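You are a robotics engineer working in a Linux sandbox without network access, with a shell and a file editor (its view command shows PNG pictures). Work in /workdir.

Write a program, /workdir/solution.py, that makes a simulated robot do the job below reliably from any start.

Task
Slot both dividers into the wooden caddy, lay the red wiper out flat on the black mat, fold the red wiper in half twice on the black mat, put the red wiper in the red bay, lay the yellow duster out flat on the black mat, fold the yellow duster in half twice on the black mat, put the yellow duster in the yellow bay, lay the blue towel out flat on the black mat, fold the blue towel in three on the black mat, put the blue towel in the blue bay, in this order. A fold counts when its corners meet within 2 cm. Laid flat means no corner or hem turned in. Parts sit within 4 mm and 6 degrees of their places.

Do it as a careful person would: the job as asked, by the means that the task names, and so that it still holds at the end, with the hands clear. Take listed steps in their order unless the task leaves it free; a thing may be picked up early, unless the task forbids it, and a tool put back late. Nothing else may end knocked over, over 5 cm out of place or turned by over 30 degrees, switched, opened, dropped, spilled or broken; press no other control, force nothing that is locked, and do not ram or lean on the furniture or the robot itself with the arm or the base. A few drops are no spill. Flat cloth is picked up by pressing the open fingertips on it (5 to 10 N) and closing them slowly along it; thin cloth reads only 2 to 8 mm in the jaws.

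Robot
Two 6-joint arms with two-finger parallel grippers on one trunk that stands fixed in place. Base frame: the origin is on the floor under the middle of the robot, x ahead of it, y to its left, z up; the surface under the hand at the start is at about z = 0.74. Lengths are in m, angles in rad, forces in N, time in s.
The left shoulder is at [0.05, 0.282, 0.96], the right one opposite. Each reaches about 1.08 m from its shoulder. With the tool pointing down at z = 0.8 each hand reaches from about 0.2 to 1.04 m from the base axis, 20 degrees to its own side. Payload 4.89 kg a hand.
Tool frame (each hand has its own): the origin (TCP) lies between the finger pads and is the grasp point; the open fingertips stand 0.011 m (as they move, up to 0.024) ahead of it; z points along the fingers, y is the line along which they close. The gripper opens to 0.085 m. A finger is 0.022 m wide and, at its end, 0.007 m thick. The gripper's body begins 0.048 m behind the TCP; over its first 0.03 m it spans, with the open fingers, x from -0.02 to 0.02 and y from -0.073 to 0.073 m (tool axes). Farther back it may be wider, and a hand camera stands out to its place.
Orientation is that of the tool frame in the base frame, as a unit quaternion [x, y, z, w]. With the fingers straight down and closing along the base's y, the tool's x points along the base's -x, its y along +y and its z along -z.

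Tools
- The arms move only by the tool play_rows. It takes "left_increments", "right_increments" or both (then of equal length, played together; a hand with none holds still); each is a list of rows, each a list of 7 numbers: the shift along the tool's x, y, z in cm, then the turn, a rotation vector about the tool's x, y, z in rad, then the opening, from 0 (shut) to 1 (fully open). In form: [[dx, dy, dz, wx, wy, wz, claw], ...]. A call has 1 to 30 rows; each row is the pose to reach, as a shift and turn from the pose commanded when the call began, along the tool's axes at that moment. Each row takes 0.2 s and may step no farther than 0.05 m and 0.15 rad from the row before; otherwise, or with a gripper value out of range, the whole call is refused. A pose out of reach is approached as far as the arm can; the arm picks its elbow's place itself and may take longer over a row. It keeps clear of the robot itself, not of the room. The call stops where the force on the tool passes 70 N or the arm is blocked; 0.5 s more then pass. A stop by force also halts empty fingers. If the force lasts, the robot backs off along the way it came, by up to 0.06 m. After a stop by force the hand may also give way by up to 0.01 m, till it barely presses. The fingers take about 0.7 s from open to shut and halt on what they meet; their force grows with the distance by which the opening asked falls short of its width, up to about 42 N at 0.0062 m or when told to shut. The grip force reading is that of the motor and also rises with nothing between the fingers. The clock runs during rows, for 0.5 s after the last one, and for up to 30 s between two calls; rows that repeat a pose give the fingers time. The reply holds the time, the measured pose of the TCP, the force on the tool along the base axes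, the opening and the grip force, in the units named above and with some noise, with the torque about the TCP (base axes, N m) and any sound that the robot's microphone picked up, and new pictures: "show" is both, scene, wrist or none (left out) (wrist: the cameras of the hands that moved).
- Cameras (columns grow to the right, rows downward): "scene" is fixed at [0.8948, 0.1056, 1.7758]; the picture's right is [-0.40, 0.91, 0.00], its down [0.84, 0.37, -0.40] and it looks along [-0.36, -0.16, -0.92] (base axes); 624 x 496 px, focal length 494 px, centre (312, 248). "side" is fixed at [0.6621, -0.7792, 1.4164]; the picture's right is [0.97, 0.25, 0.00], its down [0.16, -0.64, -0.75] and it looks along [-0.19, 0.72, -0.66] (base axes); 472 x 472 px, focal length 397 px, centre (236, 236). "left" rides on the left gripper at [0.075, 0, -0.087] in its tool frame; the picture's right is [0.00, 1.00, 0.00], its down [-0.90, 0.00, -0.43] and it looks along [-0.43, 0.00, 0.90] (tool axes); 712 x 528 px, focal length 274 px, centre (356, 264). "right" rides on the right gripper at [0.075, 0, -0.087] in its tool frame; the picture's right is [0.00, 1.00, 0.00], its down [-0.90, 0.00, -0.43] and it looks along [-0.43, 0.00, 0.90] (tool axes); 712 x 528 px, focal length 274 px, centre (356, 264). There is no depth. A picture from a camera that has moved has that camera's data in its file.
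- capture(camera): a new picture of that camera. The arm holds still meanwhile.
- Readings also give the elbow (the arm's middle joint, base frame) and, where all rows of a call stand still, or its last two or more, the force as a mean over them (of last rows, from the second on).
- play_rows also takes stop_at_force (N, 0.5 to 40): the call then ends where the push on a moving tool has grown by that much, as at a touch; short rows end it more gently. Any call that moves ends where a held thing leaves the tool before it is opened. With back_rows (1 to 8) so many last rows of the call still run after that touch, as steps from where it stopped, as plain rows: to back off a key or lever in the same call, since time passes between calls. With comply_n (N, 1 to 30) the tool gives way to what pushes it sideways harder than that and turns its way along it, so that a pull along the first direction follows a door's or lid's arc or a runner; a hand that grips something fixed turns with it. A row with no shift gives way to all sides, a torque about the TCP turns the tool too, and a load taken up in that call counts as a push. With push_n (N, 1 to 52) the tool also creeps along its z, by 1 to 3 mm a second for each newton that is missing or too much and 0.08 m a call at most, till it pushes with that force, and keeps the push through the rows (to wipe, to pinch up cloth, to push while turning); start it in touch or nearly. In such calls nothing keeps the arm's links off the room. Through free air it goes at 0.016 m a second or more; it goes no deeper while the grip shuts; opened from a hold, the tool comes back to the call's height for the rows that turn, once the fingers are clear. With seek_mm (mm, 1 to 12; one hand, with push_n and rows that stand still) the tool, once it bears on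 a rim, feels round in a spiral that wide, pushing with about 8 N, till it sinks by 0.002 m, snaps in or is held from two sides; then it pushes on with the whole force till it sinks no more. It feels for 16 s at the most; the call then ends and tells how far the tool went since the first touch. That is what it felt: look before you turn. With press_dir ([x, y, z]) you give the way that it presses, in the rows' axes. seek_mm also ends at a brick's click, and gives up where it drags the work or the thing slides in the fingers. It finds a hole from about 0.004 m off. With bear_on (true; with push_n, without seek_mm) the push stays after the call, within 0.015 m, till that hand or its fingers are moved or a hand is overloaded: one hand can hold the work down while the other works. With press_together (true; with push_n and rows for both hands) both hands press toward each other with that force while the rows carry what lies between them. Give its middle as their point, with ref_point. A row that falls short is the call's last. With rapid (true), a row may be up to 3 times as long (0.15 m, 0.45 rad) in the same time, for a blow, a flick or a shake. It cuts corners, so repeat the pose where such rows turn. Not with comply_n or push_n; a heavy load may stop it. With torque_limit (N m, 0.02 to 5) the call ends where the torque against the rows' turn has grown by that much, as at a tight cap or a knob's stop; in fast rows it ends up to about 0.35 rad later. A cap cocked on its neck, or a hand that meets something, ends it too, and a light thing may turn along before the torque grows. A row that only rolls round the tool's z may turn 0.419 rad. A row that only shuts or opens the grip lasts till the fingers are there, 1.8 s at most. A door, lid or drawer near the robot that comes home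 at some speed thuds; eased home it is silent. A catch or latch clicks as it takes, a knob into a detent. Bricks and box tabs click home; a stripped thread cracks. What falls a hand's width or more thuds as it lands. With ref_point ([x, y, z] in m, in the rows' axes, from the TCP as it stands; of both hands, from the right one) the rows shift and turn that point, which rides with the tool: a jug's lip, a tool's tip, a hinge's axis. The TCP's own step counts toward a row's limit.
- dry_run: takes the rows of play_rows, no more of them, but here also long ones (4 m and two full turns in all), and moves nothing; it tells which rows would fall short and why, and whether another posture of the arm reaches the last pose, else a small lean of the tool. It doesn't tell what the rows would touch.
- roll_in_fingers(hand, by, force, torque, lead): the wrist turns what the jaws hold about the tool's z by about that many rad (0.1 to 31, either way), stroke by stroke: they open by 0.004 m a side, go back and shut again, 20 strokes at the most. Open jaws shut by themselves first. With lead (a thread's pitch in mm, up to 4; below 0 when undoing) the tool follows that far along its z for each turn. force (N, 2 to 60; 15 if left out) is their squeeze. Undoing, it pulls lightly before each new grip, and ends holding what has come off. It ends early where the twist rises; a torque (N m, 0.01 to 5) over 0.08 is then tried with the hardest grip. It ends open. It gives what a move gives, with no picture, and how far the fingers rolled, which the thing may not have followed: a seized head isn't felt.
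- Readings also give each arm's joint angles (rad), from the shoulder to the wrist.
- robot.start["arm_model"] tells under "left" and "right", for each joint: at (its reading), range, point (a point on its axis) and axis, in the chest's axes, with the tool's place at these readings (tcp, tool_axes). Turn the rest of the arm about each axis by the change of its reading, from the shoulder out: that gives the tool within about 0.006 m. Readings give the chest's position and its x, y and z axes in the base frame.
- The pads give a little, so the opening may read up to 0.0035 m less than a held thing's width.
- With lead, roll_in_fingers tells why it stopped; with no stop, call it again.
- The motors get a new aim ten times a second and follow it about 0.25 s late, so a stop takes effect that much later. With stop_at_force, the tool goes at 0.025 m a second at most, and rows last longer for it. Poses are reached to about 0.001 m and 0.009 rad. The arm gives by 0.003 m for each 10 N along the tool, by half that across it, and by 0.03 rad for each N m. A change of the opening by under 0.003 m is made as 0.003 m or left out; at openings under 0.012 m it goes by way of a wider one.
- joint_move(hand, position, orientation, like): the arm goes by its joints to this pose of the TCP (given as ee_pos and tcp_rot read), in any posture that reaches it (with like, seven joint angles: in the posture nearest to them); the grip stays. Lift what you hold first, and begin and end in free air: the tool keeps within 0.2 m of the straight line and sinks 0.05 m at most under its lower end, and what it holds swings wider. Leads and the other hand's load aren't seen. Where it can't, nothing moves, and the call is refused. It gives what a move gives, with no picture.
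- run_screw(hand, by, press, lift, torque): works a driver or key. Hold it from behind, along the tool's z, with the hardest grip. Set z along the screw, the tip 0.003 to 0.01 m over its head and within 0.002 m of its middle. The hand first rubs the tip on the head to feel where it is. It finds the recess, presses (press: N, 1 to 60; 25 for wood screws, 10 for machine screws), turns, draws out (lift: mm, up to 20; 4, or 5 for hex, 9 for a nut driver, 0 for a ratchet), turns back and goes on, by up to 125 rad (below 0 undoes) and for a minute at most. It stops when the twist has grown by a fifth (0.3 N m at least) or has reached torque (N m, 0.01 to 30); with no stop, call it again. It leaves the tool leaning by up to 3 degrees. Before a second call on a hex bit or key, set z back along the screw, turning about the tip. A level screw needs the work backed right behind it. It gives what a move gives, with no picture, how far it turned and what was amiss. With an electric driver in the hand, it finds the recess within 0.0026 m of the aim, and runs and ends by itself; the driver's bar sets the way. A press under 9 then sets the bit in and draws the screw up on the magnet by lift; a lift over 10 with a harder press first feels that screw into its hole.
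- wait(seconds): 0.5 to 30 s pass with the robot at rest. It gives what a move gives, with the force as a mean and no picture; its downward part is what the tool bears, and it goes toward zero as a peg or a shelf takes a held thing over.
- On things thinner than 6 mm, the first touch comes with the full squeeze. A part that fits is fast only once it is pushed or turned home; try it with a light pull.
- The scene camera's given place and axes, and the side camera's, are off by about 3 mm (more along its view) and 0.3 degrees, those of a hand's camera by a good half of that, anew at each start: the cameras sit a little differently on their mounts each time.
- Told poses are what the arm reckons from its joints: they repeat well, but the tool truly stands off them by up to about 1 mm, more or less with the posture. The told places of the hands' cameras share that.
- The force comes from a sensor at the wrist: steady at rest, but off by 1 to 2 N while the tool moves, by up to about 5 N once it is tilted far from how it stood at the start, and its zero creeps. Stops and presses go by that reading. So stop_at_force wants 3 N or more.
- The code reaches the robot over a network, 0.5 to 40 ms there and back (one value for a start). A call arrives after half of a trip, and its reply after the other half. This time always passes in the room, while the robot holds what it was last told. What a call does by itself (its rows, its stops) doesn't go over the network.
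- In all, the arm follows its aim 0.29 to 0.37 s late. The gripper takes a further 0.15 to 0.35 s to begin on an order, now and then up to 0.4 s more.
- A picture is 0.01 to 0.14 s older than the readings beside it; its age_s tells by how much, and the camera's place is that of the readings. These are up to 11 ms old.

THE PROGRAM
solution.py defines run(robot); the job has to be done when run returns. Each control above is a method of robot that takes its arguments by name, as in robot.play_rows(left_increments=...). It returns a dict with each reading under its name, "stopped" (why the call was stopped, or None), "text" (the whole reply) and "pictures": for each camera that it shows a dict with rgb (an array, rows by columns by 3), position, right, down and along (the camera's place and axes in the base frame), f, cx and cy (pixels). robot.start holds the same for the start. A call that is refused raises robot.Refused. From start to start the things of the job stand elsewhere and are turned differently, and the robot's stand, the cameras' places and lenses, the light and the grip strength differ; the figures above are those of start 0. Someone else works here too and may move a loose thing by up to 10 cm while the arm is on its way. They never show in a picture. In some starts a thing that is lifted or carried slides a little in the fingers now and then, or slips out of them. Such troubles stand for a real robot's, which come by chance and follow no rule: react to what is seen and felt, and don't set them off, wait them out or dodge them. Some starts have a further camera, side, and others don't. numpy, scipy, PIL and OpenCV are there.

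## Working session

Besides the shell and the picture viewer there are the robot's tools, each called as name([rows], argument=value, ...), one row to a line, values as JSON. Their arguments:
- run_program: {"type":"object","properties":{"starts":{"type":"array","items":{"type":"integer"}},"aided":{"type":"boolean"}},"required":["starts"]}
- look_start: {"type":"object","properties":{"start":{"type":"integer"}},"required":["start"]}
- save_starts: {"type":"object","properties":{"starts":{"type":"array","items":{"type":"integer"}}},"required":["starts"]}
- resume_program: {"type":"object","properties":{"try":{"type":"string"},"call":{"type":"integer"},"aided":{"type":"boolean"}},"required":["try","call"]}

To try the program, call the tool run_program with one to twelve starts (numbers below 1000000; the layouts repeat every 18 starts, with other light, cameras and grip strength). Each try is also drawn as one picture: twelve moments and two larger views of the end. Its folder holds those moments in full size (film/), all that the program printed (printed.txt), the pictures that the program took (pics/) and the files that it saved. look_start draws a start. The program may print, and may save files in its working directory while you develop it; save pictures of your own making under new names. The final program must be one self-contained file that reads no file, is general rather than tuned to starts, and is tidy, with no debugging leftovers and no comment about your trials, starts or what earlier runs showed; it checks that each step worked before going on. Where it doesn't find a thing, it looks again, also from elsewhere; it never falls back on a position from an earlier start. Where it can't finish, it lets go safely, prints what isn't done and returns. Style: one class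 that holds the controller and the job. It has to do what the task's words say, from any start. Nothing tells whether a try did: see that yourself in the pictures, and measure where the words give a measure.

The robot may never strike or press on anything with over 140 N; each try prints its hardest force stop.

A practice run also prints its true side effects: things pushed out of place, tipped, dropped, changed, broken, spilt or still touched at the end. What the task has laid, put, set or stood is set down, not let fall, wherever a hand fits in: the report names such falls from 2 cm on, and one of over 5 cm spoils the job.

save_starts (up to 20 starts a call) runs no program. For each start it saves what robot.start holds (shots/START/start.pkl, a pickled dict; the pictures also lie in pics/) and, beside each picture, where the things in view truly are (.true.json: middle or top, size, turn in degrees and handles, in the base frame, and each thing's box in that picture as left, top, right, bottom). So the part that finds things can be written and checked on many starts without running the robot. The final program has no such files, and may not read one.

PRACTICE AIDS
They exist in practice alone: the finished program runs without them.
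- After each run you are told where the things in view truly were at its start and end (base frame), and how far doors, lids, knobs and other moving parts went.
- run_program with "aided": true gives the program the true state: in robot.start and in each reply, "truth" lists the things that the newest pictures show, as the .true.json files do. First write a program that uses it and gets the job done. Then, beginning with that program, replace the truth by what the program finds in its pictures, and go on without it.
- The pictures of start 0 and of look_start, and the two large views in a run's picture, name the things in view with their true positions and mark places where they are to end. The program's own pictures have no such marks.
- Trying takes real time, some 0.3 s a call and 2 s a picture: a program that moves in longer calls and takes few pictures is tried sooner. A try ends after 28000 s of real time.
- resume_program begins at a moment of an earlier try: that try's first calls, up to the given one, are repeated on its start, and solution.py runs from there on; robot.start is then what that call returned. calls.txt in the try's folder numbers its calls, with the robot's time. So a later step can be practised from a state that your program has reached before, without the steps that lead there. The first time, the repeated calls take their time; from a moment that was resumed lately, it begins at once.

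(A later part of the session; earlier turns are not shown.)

View /workdir/dev/m.png

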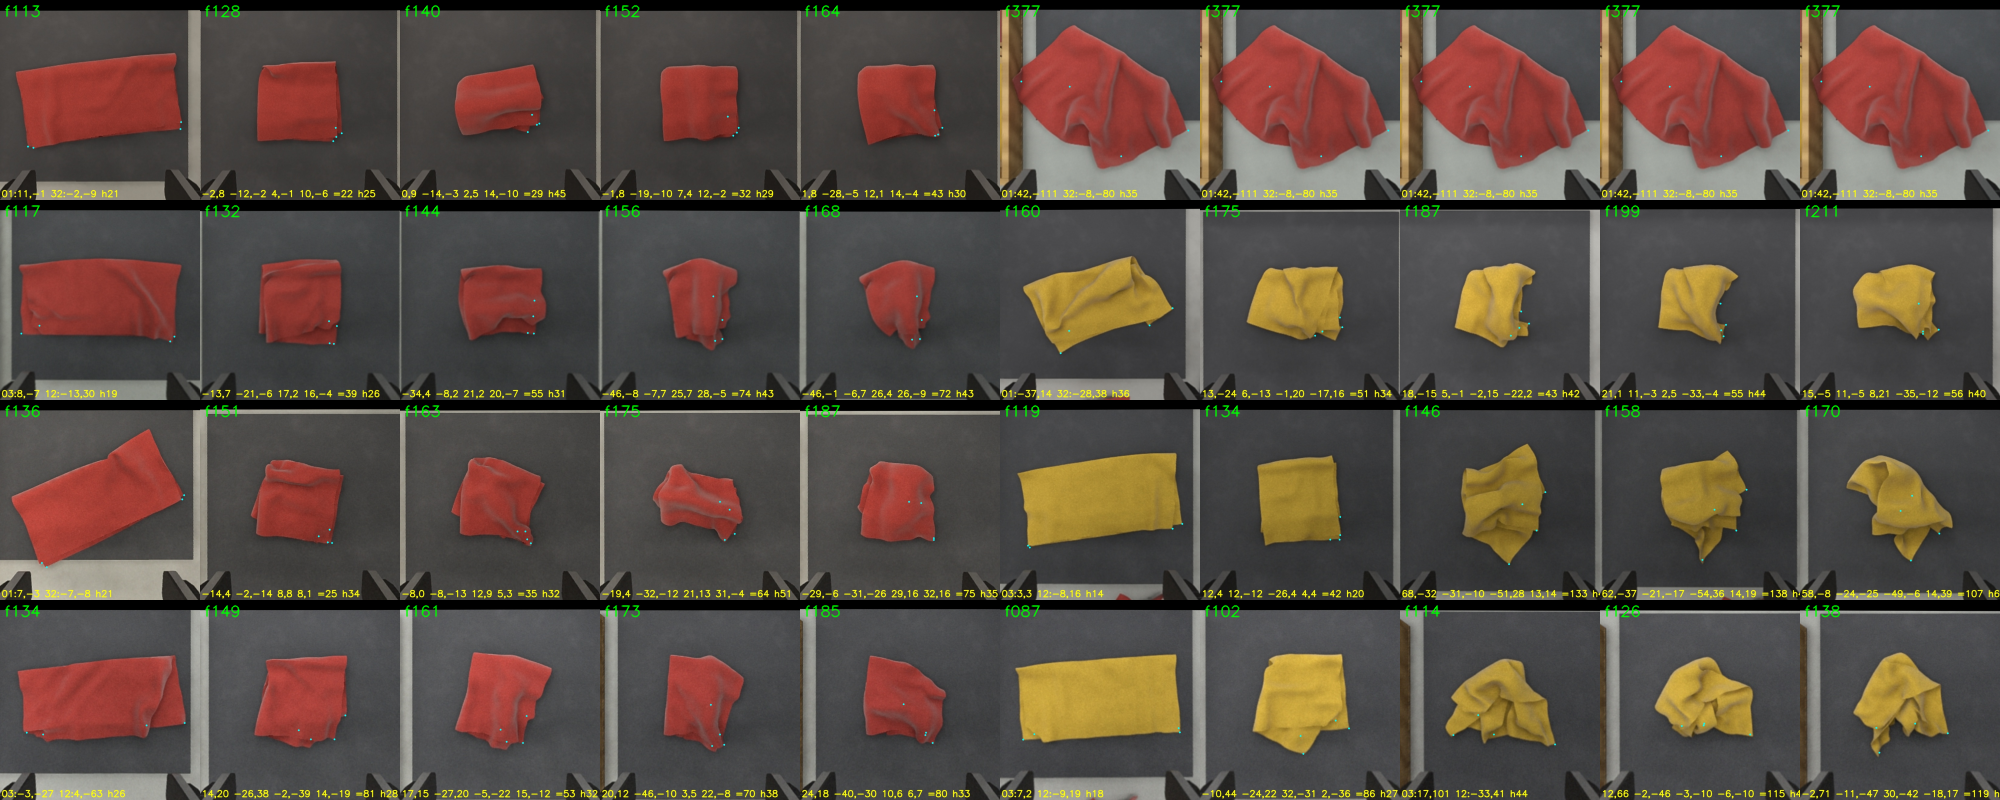

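```bash
cd /workdir && wc -l src/*.py && cat dev/v.sh && cat src/build.py
```

```text
     8 src/build.py
   117 src/dbg.py
     7 src/e20.py
    68 src/e21.py
     5 src/e22.py
    14 src/e24.py
    37 src/e25.py
     8 src/e29.py
    34 src/e30.py
    27 src/e31.py
    26 src/e32.py
    34 src/e33.py
    46 src/e39.py
    28 src/e41.py
     6 src/e43.py
     8 src/e45.py
    30 src/fake.py
   215 src/p0.py
   135 src/p1.py
   211 src/p2.py
   107 src/p3.py
   123 src/p4.py
   138 src/p5.py
   121 src/p6.py
    52 src/x21.py
    27 src/x39.py
    75 src/x43.py
    28 src/x52.py
    42 src/x54.py
    53 src/x58.py
    23 src/x60.py
    11 src/x62.py
    57 src/x66.py
  1921 total
cd /workdir; python3 src/build.py $1; shift; for a in "$@"; do echo "$a" >> solution.py; done
import sys,glob
parts=''.join(open(f).read() for f in sorted(glob.glob('/workdir/src/p[0-8].py')))
if len(sys.argv)>1:
    out=parts+open('/workdir/src/dbg.py').read()+''.join(open('/workdir/src/'+f).read() for f in sys.argv[1].split('+'))
else:
    out=''.join(l for l in (parts+open('/workdir/src/p9.py').read()).splitlines(True) if not l.rstrip().endswith('#D'))
compile(out,'solution.py','exec')
open(sys.argv[2] if len(sys.argv)>2 else '/workdir/solution.py','w').write(out)
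```

```bash
cd /workdir && cat src/p0.py src/p1.py
```

```text
"""Slot two dividers into a caddy, then lay out, fold and stow three cloths."""
import itertools

import cv2
import numpy as np
from scipy import ndimage
from scipy.spatial.transform import Rotation

HANDS = ("left", "right")
SIDE = {"left": 1, "right": -1}
OTHER = {"left": "right", "right": "left"}
BRISK = dict(step=0.07, turn=0.3, rapid=True)   # pace for moves through free air
SWING = 5                   # rows that one swing of a hanging cloth lasts; moves of that length leave it still
UP = np.array([0.0, 0.0, 1.0])
TABLE = 0.74                # height of the work surface
JAW = 0.085                 # full opening of a gripper
FINGERTIP = 0.024           # nearly shut fingertips stand this far ahead of the TCP
MAT_SIZE, MAT_THICKNESS = 0.33, 0.004
PINCH = 0.04                # opening with which flat cloth is pinched up
HEM_INSET = 0.016           # a finger this far in from a hem stands fully on the cloth
COLOURS = {"red": (2, 15, 0.42), "yellow": (47, 11, 0.45), "blue": (216, 16, 0.3)}  # hue, its spread, least saturation

# The caddy in its own axes, x along its long sides. Boxes are (middle x, middle y, size x, size y).
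CADDY = (0, 0, 0.394, 0.324)
PATCHES = {"red": (-0.095, 0.07, 0.158, 0.142), "yellow": (0.095, 0.07, 0.158, 0.142), "blue": (0, -0.085, 0.348, 0.11)}
SLOTS = {"long": (0, -0.016, 0.372, 0.006), "short": (0, 0.0695, 0.006, 0.163)}
FLOOR, POSTS, RIM = TABLE + 0.006, TABLE + 0.04, TABLE + 0.044
DIVIDER_HEIGHT, DIVIDER_TOP = 0.048, TABLE + 0.056      # the top of one that stands in the rest


class CaddyJob:
    """The controller and the job. A step that goes wrong raises RuntimeError and is tried again."""

    def __init__(self, robot):
        self.robot = robot
        self.state = dict(robot.start)
        self.pos, self.rot, self.gap = {}, {}, {}   # what each hand was last told
        self.unsure = set()                         # hands whose aim the robot has changed by itself
        for hand in HANDS:
            self.pos[hand], self.rot[hand] = self.measured(hand)
            self.gap[hand] = min(JAW, self.opening(hand))
            self.gap[hand] *= self.gap[hand] > 0.012  #D
        self.mat = self.caddy = None

    # ------------------------------------------------------------------ geometry

    @staticmethod
    def unit(v):
        return np.asarray(v, float) / max(np.linalg.norm(v), 1e-9)

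    @staticmethod
    def distance(a, b):
        """Distance as seen from above."""
        return float(np.hypot(a[0] - b[0], a[1] - b[1]))

    @staticmethod
    def heading(v):
        return float(np.arctan2(v[1], v[0]))

    @staticmethod
    def toward(angle):
        return np.array([np.cos(angle), np.sin(angle)])

    @staticmethod
    def left_of(v):
        return np.array([-v[1], v[0]])

    @staticmethod
    def wrap(angle, period=2 * np.pi):
        return (angle + period / 2) % period - period / 2

    @staticmethod
    def at(xy, z):
        return np.array([xy[0], xy[1], z], float)

    @staticmethod
    def spin(angle):
        return Rotation.from_rotvec(UP * angle)

    @staticmethod
    def down(yaw=0.0, pitch=0.0, roll=0.0):
        """Fingers down and closing across the heading yaw; pitch leans the wrist toward that heading."""
        return Rotation.from_euler("ZYX", [yaw, np.pi + pitch, roll])

    def yaw(self, rot):
        return self.wrap(self.heading(rot.apply([0, 1, 0])) - np.pi / 2)

    @staticmethod
    def retreat(gap):
        """How far the fingertips draw back as the fingers swing open."""
        return 0.057 - np.sqrt(0.057 ** 2 - (gap / 2 - 0.006) ** 2)

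    def tips(self, xy, z, yaw, pitch=0.0, gap=None):
        """The waypoint that puts the lowest edge of the fingertips at height z over xy."""
        rot = self.down(yaw, pitch)
        return self.at(xy, z + 0.011 * abs(np.sin(pitch))) - rot.apply(UP * FINGERTIP), rot, gap

    # ------------------------------------------------------------------ the arms

    @staticmethod
    def arm_base(hand):
        return np.array([0.06, 0.42 * SIDE[hand], 0.96])

    def easy_yaw(self, hand, pos):
        """The yaw at which the last joint is in the middle of its range."""
        reach = np.asarray(pos[:2]) - self.arm_base(hand)[:2]
        return self.heading(reach) + SIDE[hand] * np.arcsin(min(1.0, 0.127 / np.linalg.norm(reach)))

    def unwound(self, hand, pos, yaw):
        middle = self.easy_yaw(hand, pos)
        return middle + self.wrap(yaw - middle)

    def within_twist(self, hand, pos, yaw):
        middle = self.easy_yaw(hand, pos)
        return float(np.clip(yaw, middle - 2.96, middle + 2.96))

    def wrist(self, hand, pos, rot):
        """The three wrist joints, from the tool inward."""
        outer = pos - rot.apply(UP * 0.242)
        normal = self.at(self.left_of(self.toward(self.easy_yaw(hand, outer))), 0)
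        middle = outer - 0.1 * self.unit(np.cross(rot.apply(UP), normal))
        return outer, middle, middle + SIDE[hand] * 0.127 * normal

    def reaches(self, hand, pos, rot, *_):
        outer, middle, inner = self.wrist(hand, pos, rot) - self.arm_base(hand)
        return np.linalg.norm(inner) < 0.805 and np.linalg.norm(outer) > 0.288 and min(middle[0], outer[0] - 0.05) > 0.06

    def clearance(self, poses):
        """The least room between the two hands and wrists, each taken as a set of balls."""
        hand_balls = (((0, 0.045, -0.055), 0.025), ((0, -0.045, -0.055), 0.025), ((0.075, 0, -0.095), 0.028),
                      ((-0.04, 0, -0.12), 0.03), ((0, 0, -0.12), 0.045), ((0, 0, -0.18), 0.045))
        balls = []
        for hand, (pos, rot, *_) in poses.items():
            outer, middle, inner = self.wrist(hand, pos, rot)
            balls.append([(pos + rot.apply(centre), radius) for centre, radius in hand_balls]
                         + [(outer, 0.055), (middle, 0.055), (middle + 0.3 * (middle - outer), 0.05), (inner, 0.06)])
        return min(np.linalg.norm(p - q) - r - s for (p, r), (q, s) in itertools.product(*balls))

    def measured(self, hand):
        return np.array(self.state[hand + "_ee_pos"]), Rotation.from_quat(self.state[hand + "_tcp_rot"])

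    def opening(self, hand):
        return self.state[hand + "_opening"]

    def force(self, hand):
        return np.array(self.state[hand + "_wrist_force"])

    def holds(self, hand):
        return self.gap[hand] == 0 and self.opening(hand) > 0.001

    def play(self, paths, may_slip=False, **options):
        """Play rows given as (position, rotation, gap) in the base frame. True if they ended at a touch."""
        count = max(len(path) for path in paths.values())
        paths = {hand: list(path) + [path[-1]] * (count - len(path)) for hand, path in paths.items()}
        for first in range(0, max(count - 1, 1), 29):
            rows = {}
            for hand, path in paths.items():
                back = self.rot[hand].inv()
                rows[hand + "_increments"] = [
                    np.r_[100 * back.apply(pos - self.pos[hand]), (back * rot).as_rotvec(), min(gap / JAW, 1)].tolist()
                    for pos, rot, gap in path[first:first + 30]]
            self.state.update(self.robot.play_rows(**rows, **options))
            stopped, short = self.state["stopped"], False
            yielding = bool(stopped) or "push_n" in options
            for hand, path in paths.items():
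                self.pos[hand], self.rot[hand], self.gap[hand] = path[:first + 30][-1]
                pos, rot = self.measured(hand)
                shift, turn = np.linalg.norm(pos - self.pos[hand]), (rot * self.rot[hand].inv()).magnitude()
                short |= shift > 0.03 or turn > 0.14
                if yielding or hand in self.unsure or shift > 0.003:
                    self.pos[hand] = pos
                if turn > 0.03:
                    self.rot[hand] = rot
                (self.unsure.add if yielding else self.unsure.discard)(hand)
            if stopped and (may_slip if "left the tool" in stopped else "stop_at_force" in options):
                return True
            if stopped or (short and "push_n" not in options):
                raise RuntimeError(stopped or "a pose is out of reach")
        return False

    def move(self, routes, step=0.045, turn=0.135, beat=1, **options):
        """Take each hand through its waypoints (position, rotation, gap); what is left out or None stays.

        Each leg lasts a multiple of beat rows.
        """
        paths = {hand: [] for hand in routes}
        now = {hand: (self.pos[hand], self.rot[hand], self.gap[hand]) for hand in routes}
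        for leg in range(max(len(route) for route in routes.values())):
            goal, turns, count = {}, {}, 1
            for hand, route in routes.items():
                point = route[min(leg, len(route) - 1)]
                point = (*point, None, None) if isinstance(point, tuple) else (point, None, None)
                goal[hand] = tuple(old if new is None else new for old, new in zip(now[hand], point))
                (p0, r0, _), (p1, r1, _) = now[hand], goal[hand]
                angle = self.unwound(hand, p1, self.yaw(r1)) - self.unwound(hand, p0, self.yaw(r0))
                lean = ((self.spin(angle) * r0).inv() * r1).as_rotvec()
                turns[hand] = angle, lean
                count = max(count, np.linalg.norm(p1 - p0) / step, (abs(angle) + np.linalg.norm(lean)) / turn)
            for hand in routes:
                (p0, r0, _), (p1, _, gap), (angle, lean) = now[hand], goal[hand], turns[hand]
                paths[hand] += [(p0 + (p1 - p0) * f, self.spin(angle * f) * r0 * Rotation.from_rotvec(lean * f), gap)
                                for f in np.linspace(0, 1, beat * int(np.ceil(count / beat)) + 1)[1:]]
            now = goal
        return self.play(paths, **options)

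    def go(self, hand, pos=None, rot=None, gap=None, **options):
        return self.move({hand: [(pos, rot, gap)]}, **options)

    def rise(self, hands=HANDS, height=0.1):
        self.move({hand: [self.at(self.pos[hand], max(self.pos[hand][2], TABLE + height))] for hand in hands})

    def aside(self, hand):
        """Where a hand waits while the other one works over the mat."""
        return self.mat + [0.03, SIDE[hand] * 0.38, 0.27], self.down(), JAW

    # ------------------------------------------------------------------ seeing

    def picture(self, camera):
        return self.robot.capture(camera=camera)["pictures"][camera]

    @staticmethod
    def project(pic, points):
        rays = np.asarray(points, float) - pic["position"]
        depth = np.maximum(rays @ pic["along"], 1e-6)
        return np.stack([pic["cx"] - 0.5 + pic["f"] * (rays @ pic["right"]) / depth,
                         pic["cy"] - 0.5 + pic["f"] * (rays @ pic["down"]) / depth], -1).astype(np.float32)

    def sample(self, pic, points):
        """The colours (0 to 1) that a picture shows at a grid of points in space."""
        return cv2.remap(pic["rgb"].astype(np.float32) / 255, self.project(pic, points), None, cv2.INTER_LINEAR)

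    def top_view(self, pic, centre, half, cell=0.001):
        """The level square around centre as seen from above; rows run along x and columns along y."""
        ticks = np.arange(-half, half + cell / 2, cell)
        return self.sample(pic, centre + np.stack(np.broadcast_arrays(ticks[:, None], ticks[None, :], 0), -1))

    @staticmethod
    def balanced(view):
        """Hue, saturation and value of a view, with the camera's colour cast taken out."""
        pixels, cast = view[::3, ::3].reshape(-1, 3), 1
        for share in (0, 50):
            grey = pixels[(pixels / cast).min(1) > np.maximum(0.2, 0.72 * (pixels / cast).max(1))]
            if len(grey):
                cast = np.median(grey[grey[:, 1] >= np.percentile(grey[:, 1], share)], axis=0)
                cast /= cast.mean()
        return cv2.split(cv2.cvtColor(cv2.GaussianBlur(view / cast, (0, 0), 0.8), cv2.COLOR_RGB2HSV))

    def colour_mask(self, view, colour, least=None):
        hue, saturation, value = self.balanced(view)
        middle, spread, usual = COLOURS[colour]
        return (np.abs(self.wrap(hue - middle, 360)) < spread) & (saturation > (least or usual)) & (value * saturation > 0.04)

    @staticmethod
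    def area(outline):
        following = np.roll(outline, -1, 0)
        return 0.5 * float(np.sum(outline[:, 0] * following[:, 1] - outline[:, 1] * following[:, 0]))

    def outlines(self, mask, centre, half, cell=0.001, least=0.002):
        """The blobs of a top view, largest first, each as an anticlockwise ring of points 1 mm apart."""
        mask = cv2.morphologyEx(mask.astype(np.uint8), cv2.MORPH_CLOSE, np.ones((3, 3), np.uint8))
        found = []
        for contour in cv2.findContours(mask, cv2.RETR_EXTERNAL, cv2.CHAIN_APPROX_NONE)[0]:
            if cv2.contourArea(contour) * cell ** 2 > least:
                ring = ndimage.gaussian_filter1d(contour[:, 0, ::-1] * cell + centre[:2] - half, 1, axis=0, mode="wrap")
                ring = np.vstack([ring, ring[:1]])
                run = np.r_[0, np.cumsum(np.linalg.norm(np.diff(ring, axis=0), axis=1))]
                ring = np.stack([np.interp(np.arange(0, run[-1], 0.001), run, column) for column in ring.T], 1)
                found.append(ring if self.area(ring) > 0 else ring[::-1])
        return sorted(found, key=self.area, reverse=True)

    @staticmethod
    def fit_line(points):
        """A point on the line through the points, and its direction from the first to the last."""
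        middle = points.mean(0)
        direction = np.linalg.svd(points - middle, full_matrices=False)[2][0]
        return middle, direction * np.sign(direction @ (points[-1] - points[0]) + 1e-12)

    @staticmethod
    def crossing(first, second):
        (p, u), (q, v) = first, second
        return p + u * np.linalg.lstsq(np.stack([u, -v], 1), q - p, rcond=None)[0][0]

    def fit_quad(self, outline):
        """The corners, anticlockwise, at which the four main sides of an outline would meet."""
        quad = cv2.boxPoints(cv2.minAreaRect((outline * 1000).astype(np.float32))).astype(float) / 1000
        quad = quad if self.area(quad) > 0 else quad[::-1]
        for band in (0.03, 0.008):
            lines = []
            for start, end in zip(quad, np.roll(quad, -1, 0)):
                along = self.unit(end - start)
                share = (outline - start) @ along / max(self.distance(start, end), 1e-6)
                near = (np.abs(share - 0.5) < 0.38) & (np.abs((outline - start) @ self.left_of(along)) < band)
                points = outline[near][np.argsort(share[near])]
                lines.append(self.fit_line(points) if len(points) > 20 else (start, along))
            quad = np.array([self.crossing(lines[i - 1], lines[i]) for i in range(4)])
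        return quad

    def straight_run(self, points):
        """How far a row of points runs on straight from its first one."""
        for count in range(12, len(points), 3):
            normal = self.left_of(self.unit(points[count] - points[0]))
            if np.abs((points[:count] - points[0]) @ normal).max() > 0.002 + 0.00003 * count:
                return count / 1000
        return len(points) / 1000

    def corners(self, outline):
        """The points of a cloth's outline. Their doubt is near 0 where they look like a corner lying free."""
        before, after = outline - np.roll(outline, 10, 0), np.roll(outline, -10, 0) - outline
        bend = np.arctan2(before[:, 0] * after[:, 1] - before[:, 1] * after[:, 0], np.sum(before * after, 1))
        found = []
        for index in np.flatnonzero((bend > 0.6) & (bend == ndimage.maximum_filter1d(bend, 21, mode="wrap"))):
            arms = [outline[(index + way * np.arange(3, len(outline) // 2)) % len(outline)] for way in (1, -1)]
            runs = [self.straight_run(arm) for arm in arms]
            lines = [self.fit_line(arm[1:int(1000 * np.clip(run - 0.005, 0.022, 0.045))]) for arm, run in zip(arms, runs)]
            sides = [direction for _, direction in lines]
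            angle = np.degrees(np.arccos(np.clip(sides[0] @ sides[1], -1, 1)))
            blunt = self.distance(self.crossing(*lines), outline[index])
            doubt = (abs(angle - 89) / 12 + min(max(blunt - 0.002, 0) / 0.003, 2)
                     + sum(max(0.06 - run, 0) / 0.025 for run in runs))
            found.append(dict(index=index, point=outline[index], sides=sides, runs=runs, angle=angle, doubt=doubt))
        return found

    def cloth_outline(self, pic, colour, around, half=0.33):
        """The outline of a cloth near a place, or None."""
        centre = self.at(around, self.mat[2] + 0.002)
        view = self.top_view(pic, centre, half)
        mask = self.colour_mask(view, colour)
        x, y = (centre[axis] - half + 0.001 * np.arange(len(mask)) - self.mat[axis] for axis in (0, 1))
        mask &= ~((x[:, None] < 0.28) & (y[None, :] < -0.186))
        found = self.outlines(mask, centre, half)
        self.view = view, centre[:2] - half, pic  #D
        return min(found, key=lambda outline: self.distance(outline.mean(0), around), default=None)

    def look_at_cloth(self, colour, around=None):
        """Look down on a cloth with the left hand and return its outline."""
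        around = self.mat if around is None else around
        for _ in range(3):
            eye = self.at(around, TABLE + (0.33 if self.distance(around, self.mat) < 0.15 else 0.26))
            while not self.reaches("left", eye, self.down()):
                eye[0] -= 0.02
            self.move({"left": [(eye, self.down(), JAW)], "right": [self.aside("right")]})
            outline = self.cloth_outline(self.picture("left"), colour, around)
            if outline is None:
                break
            if self.distance(outline.mean(0), around) < 0.12:
                self.draw(outline, colour)  #D
                return outline
            around = outline.mean(0)
        raise RuntimeError(f"the {colour} cloth is not in sight")
```

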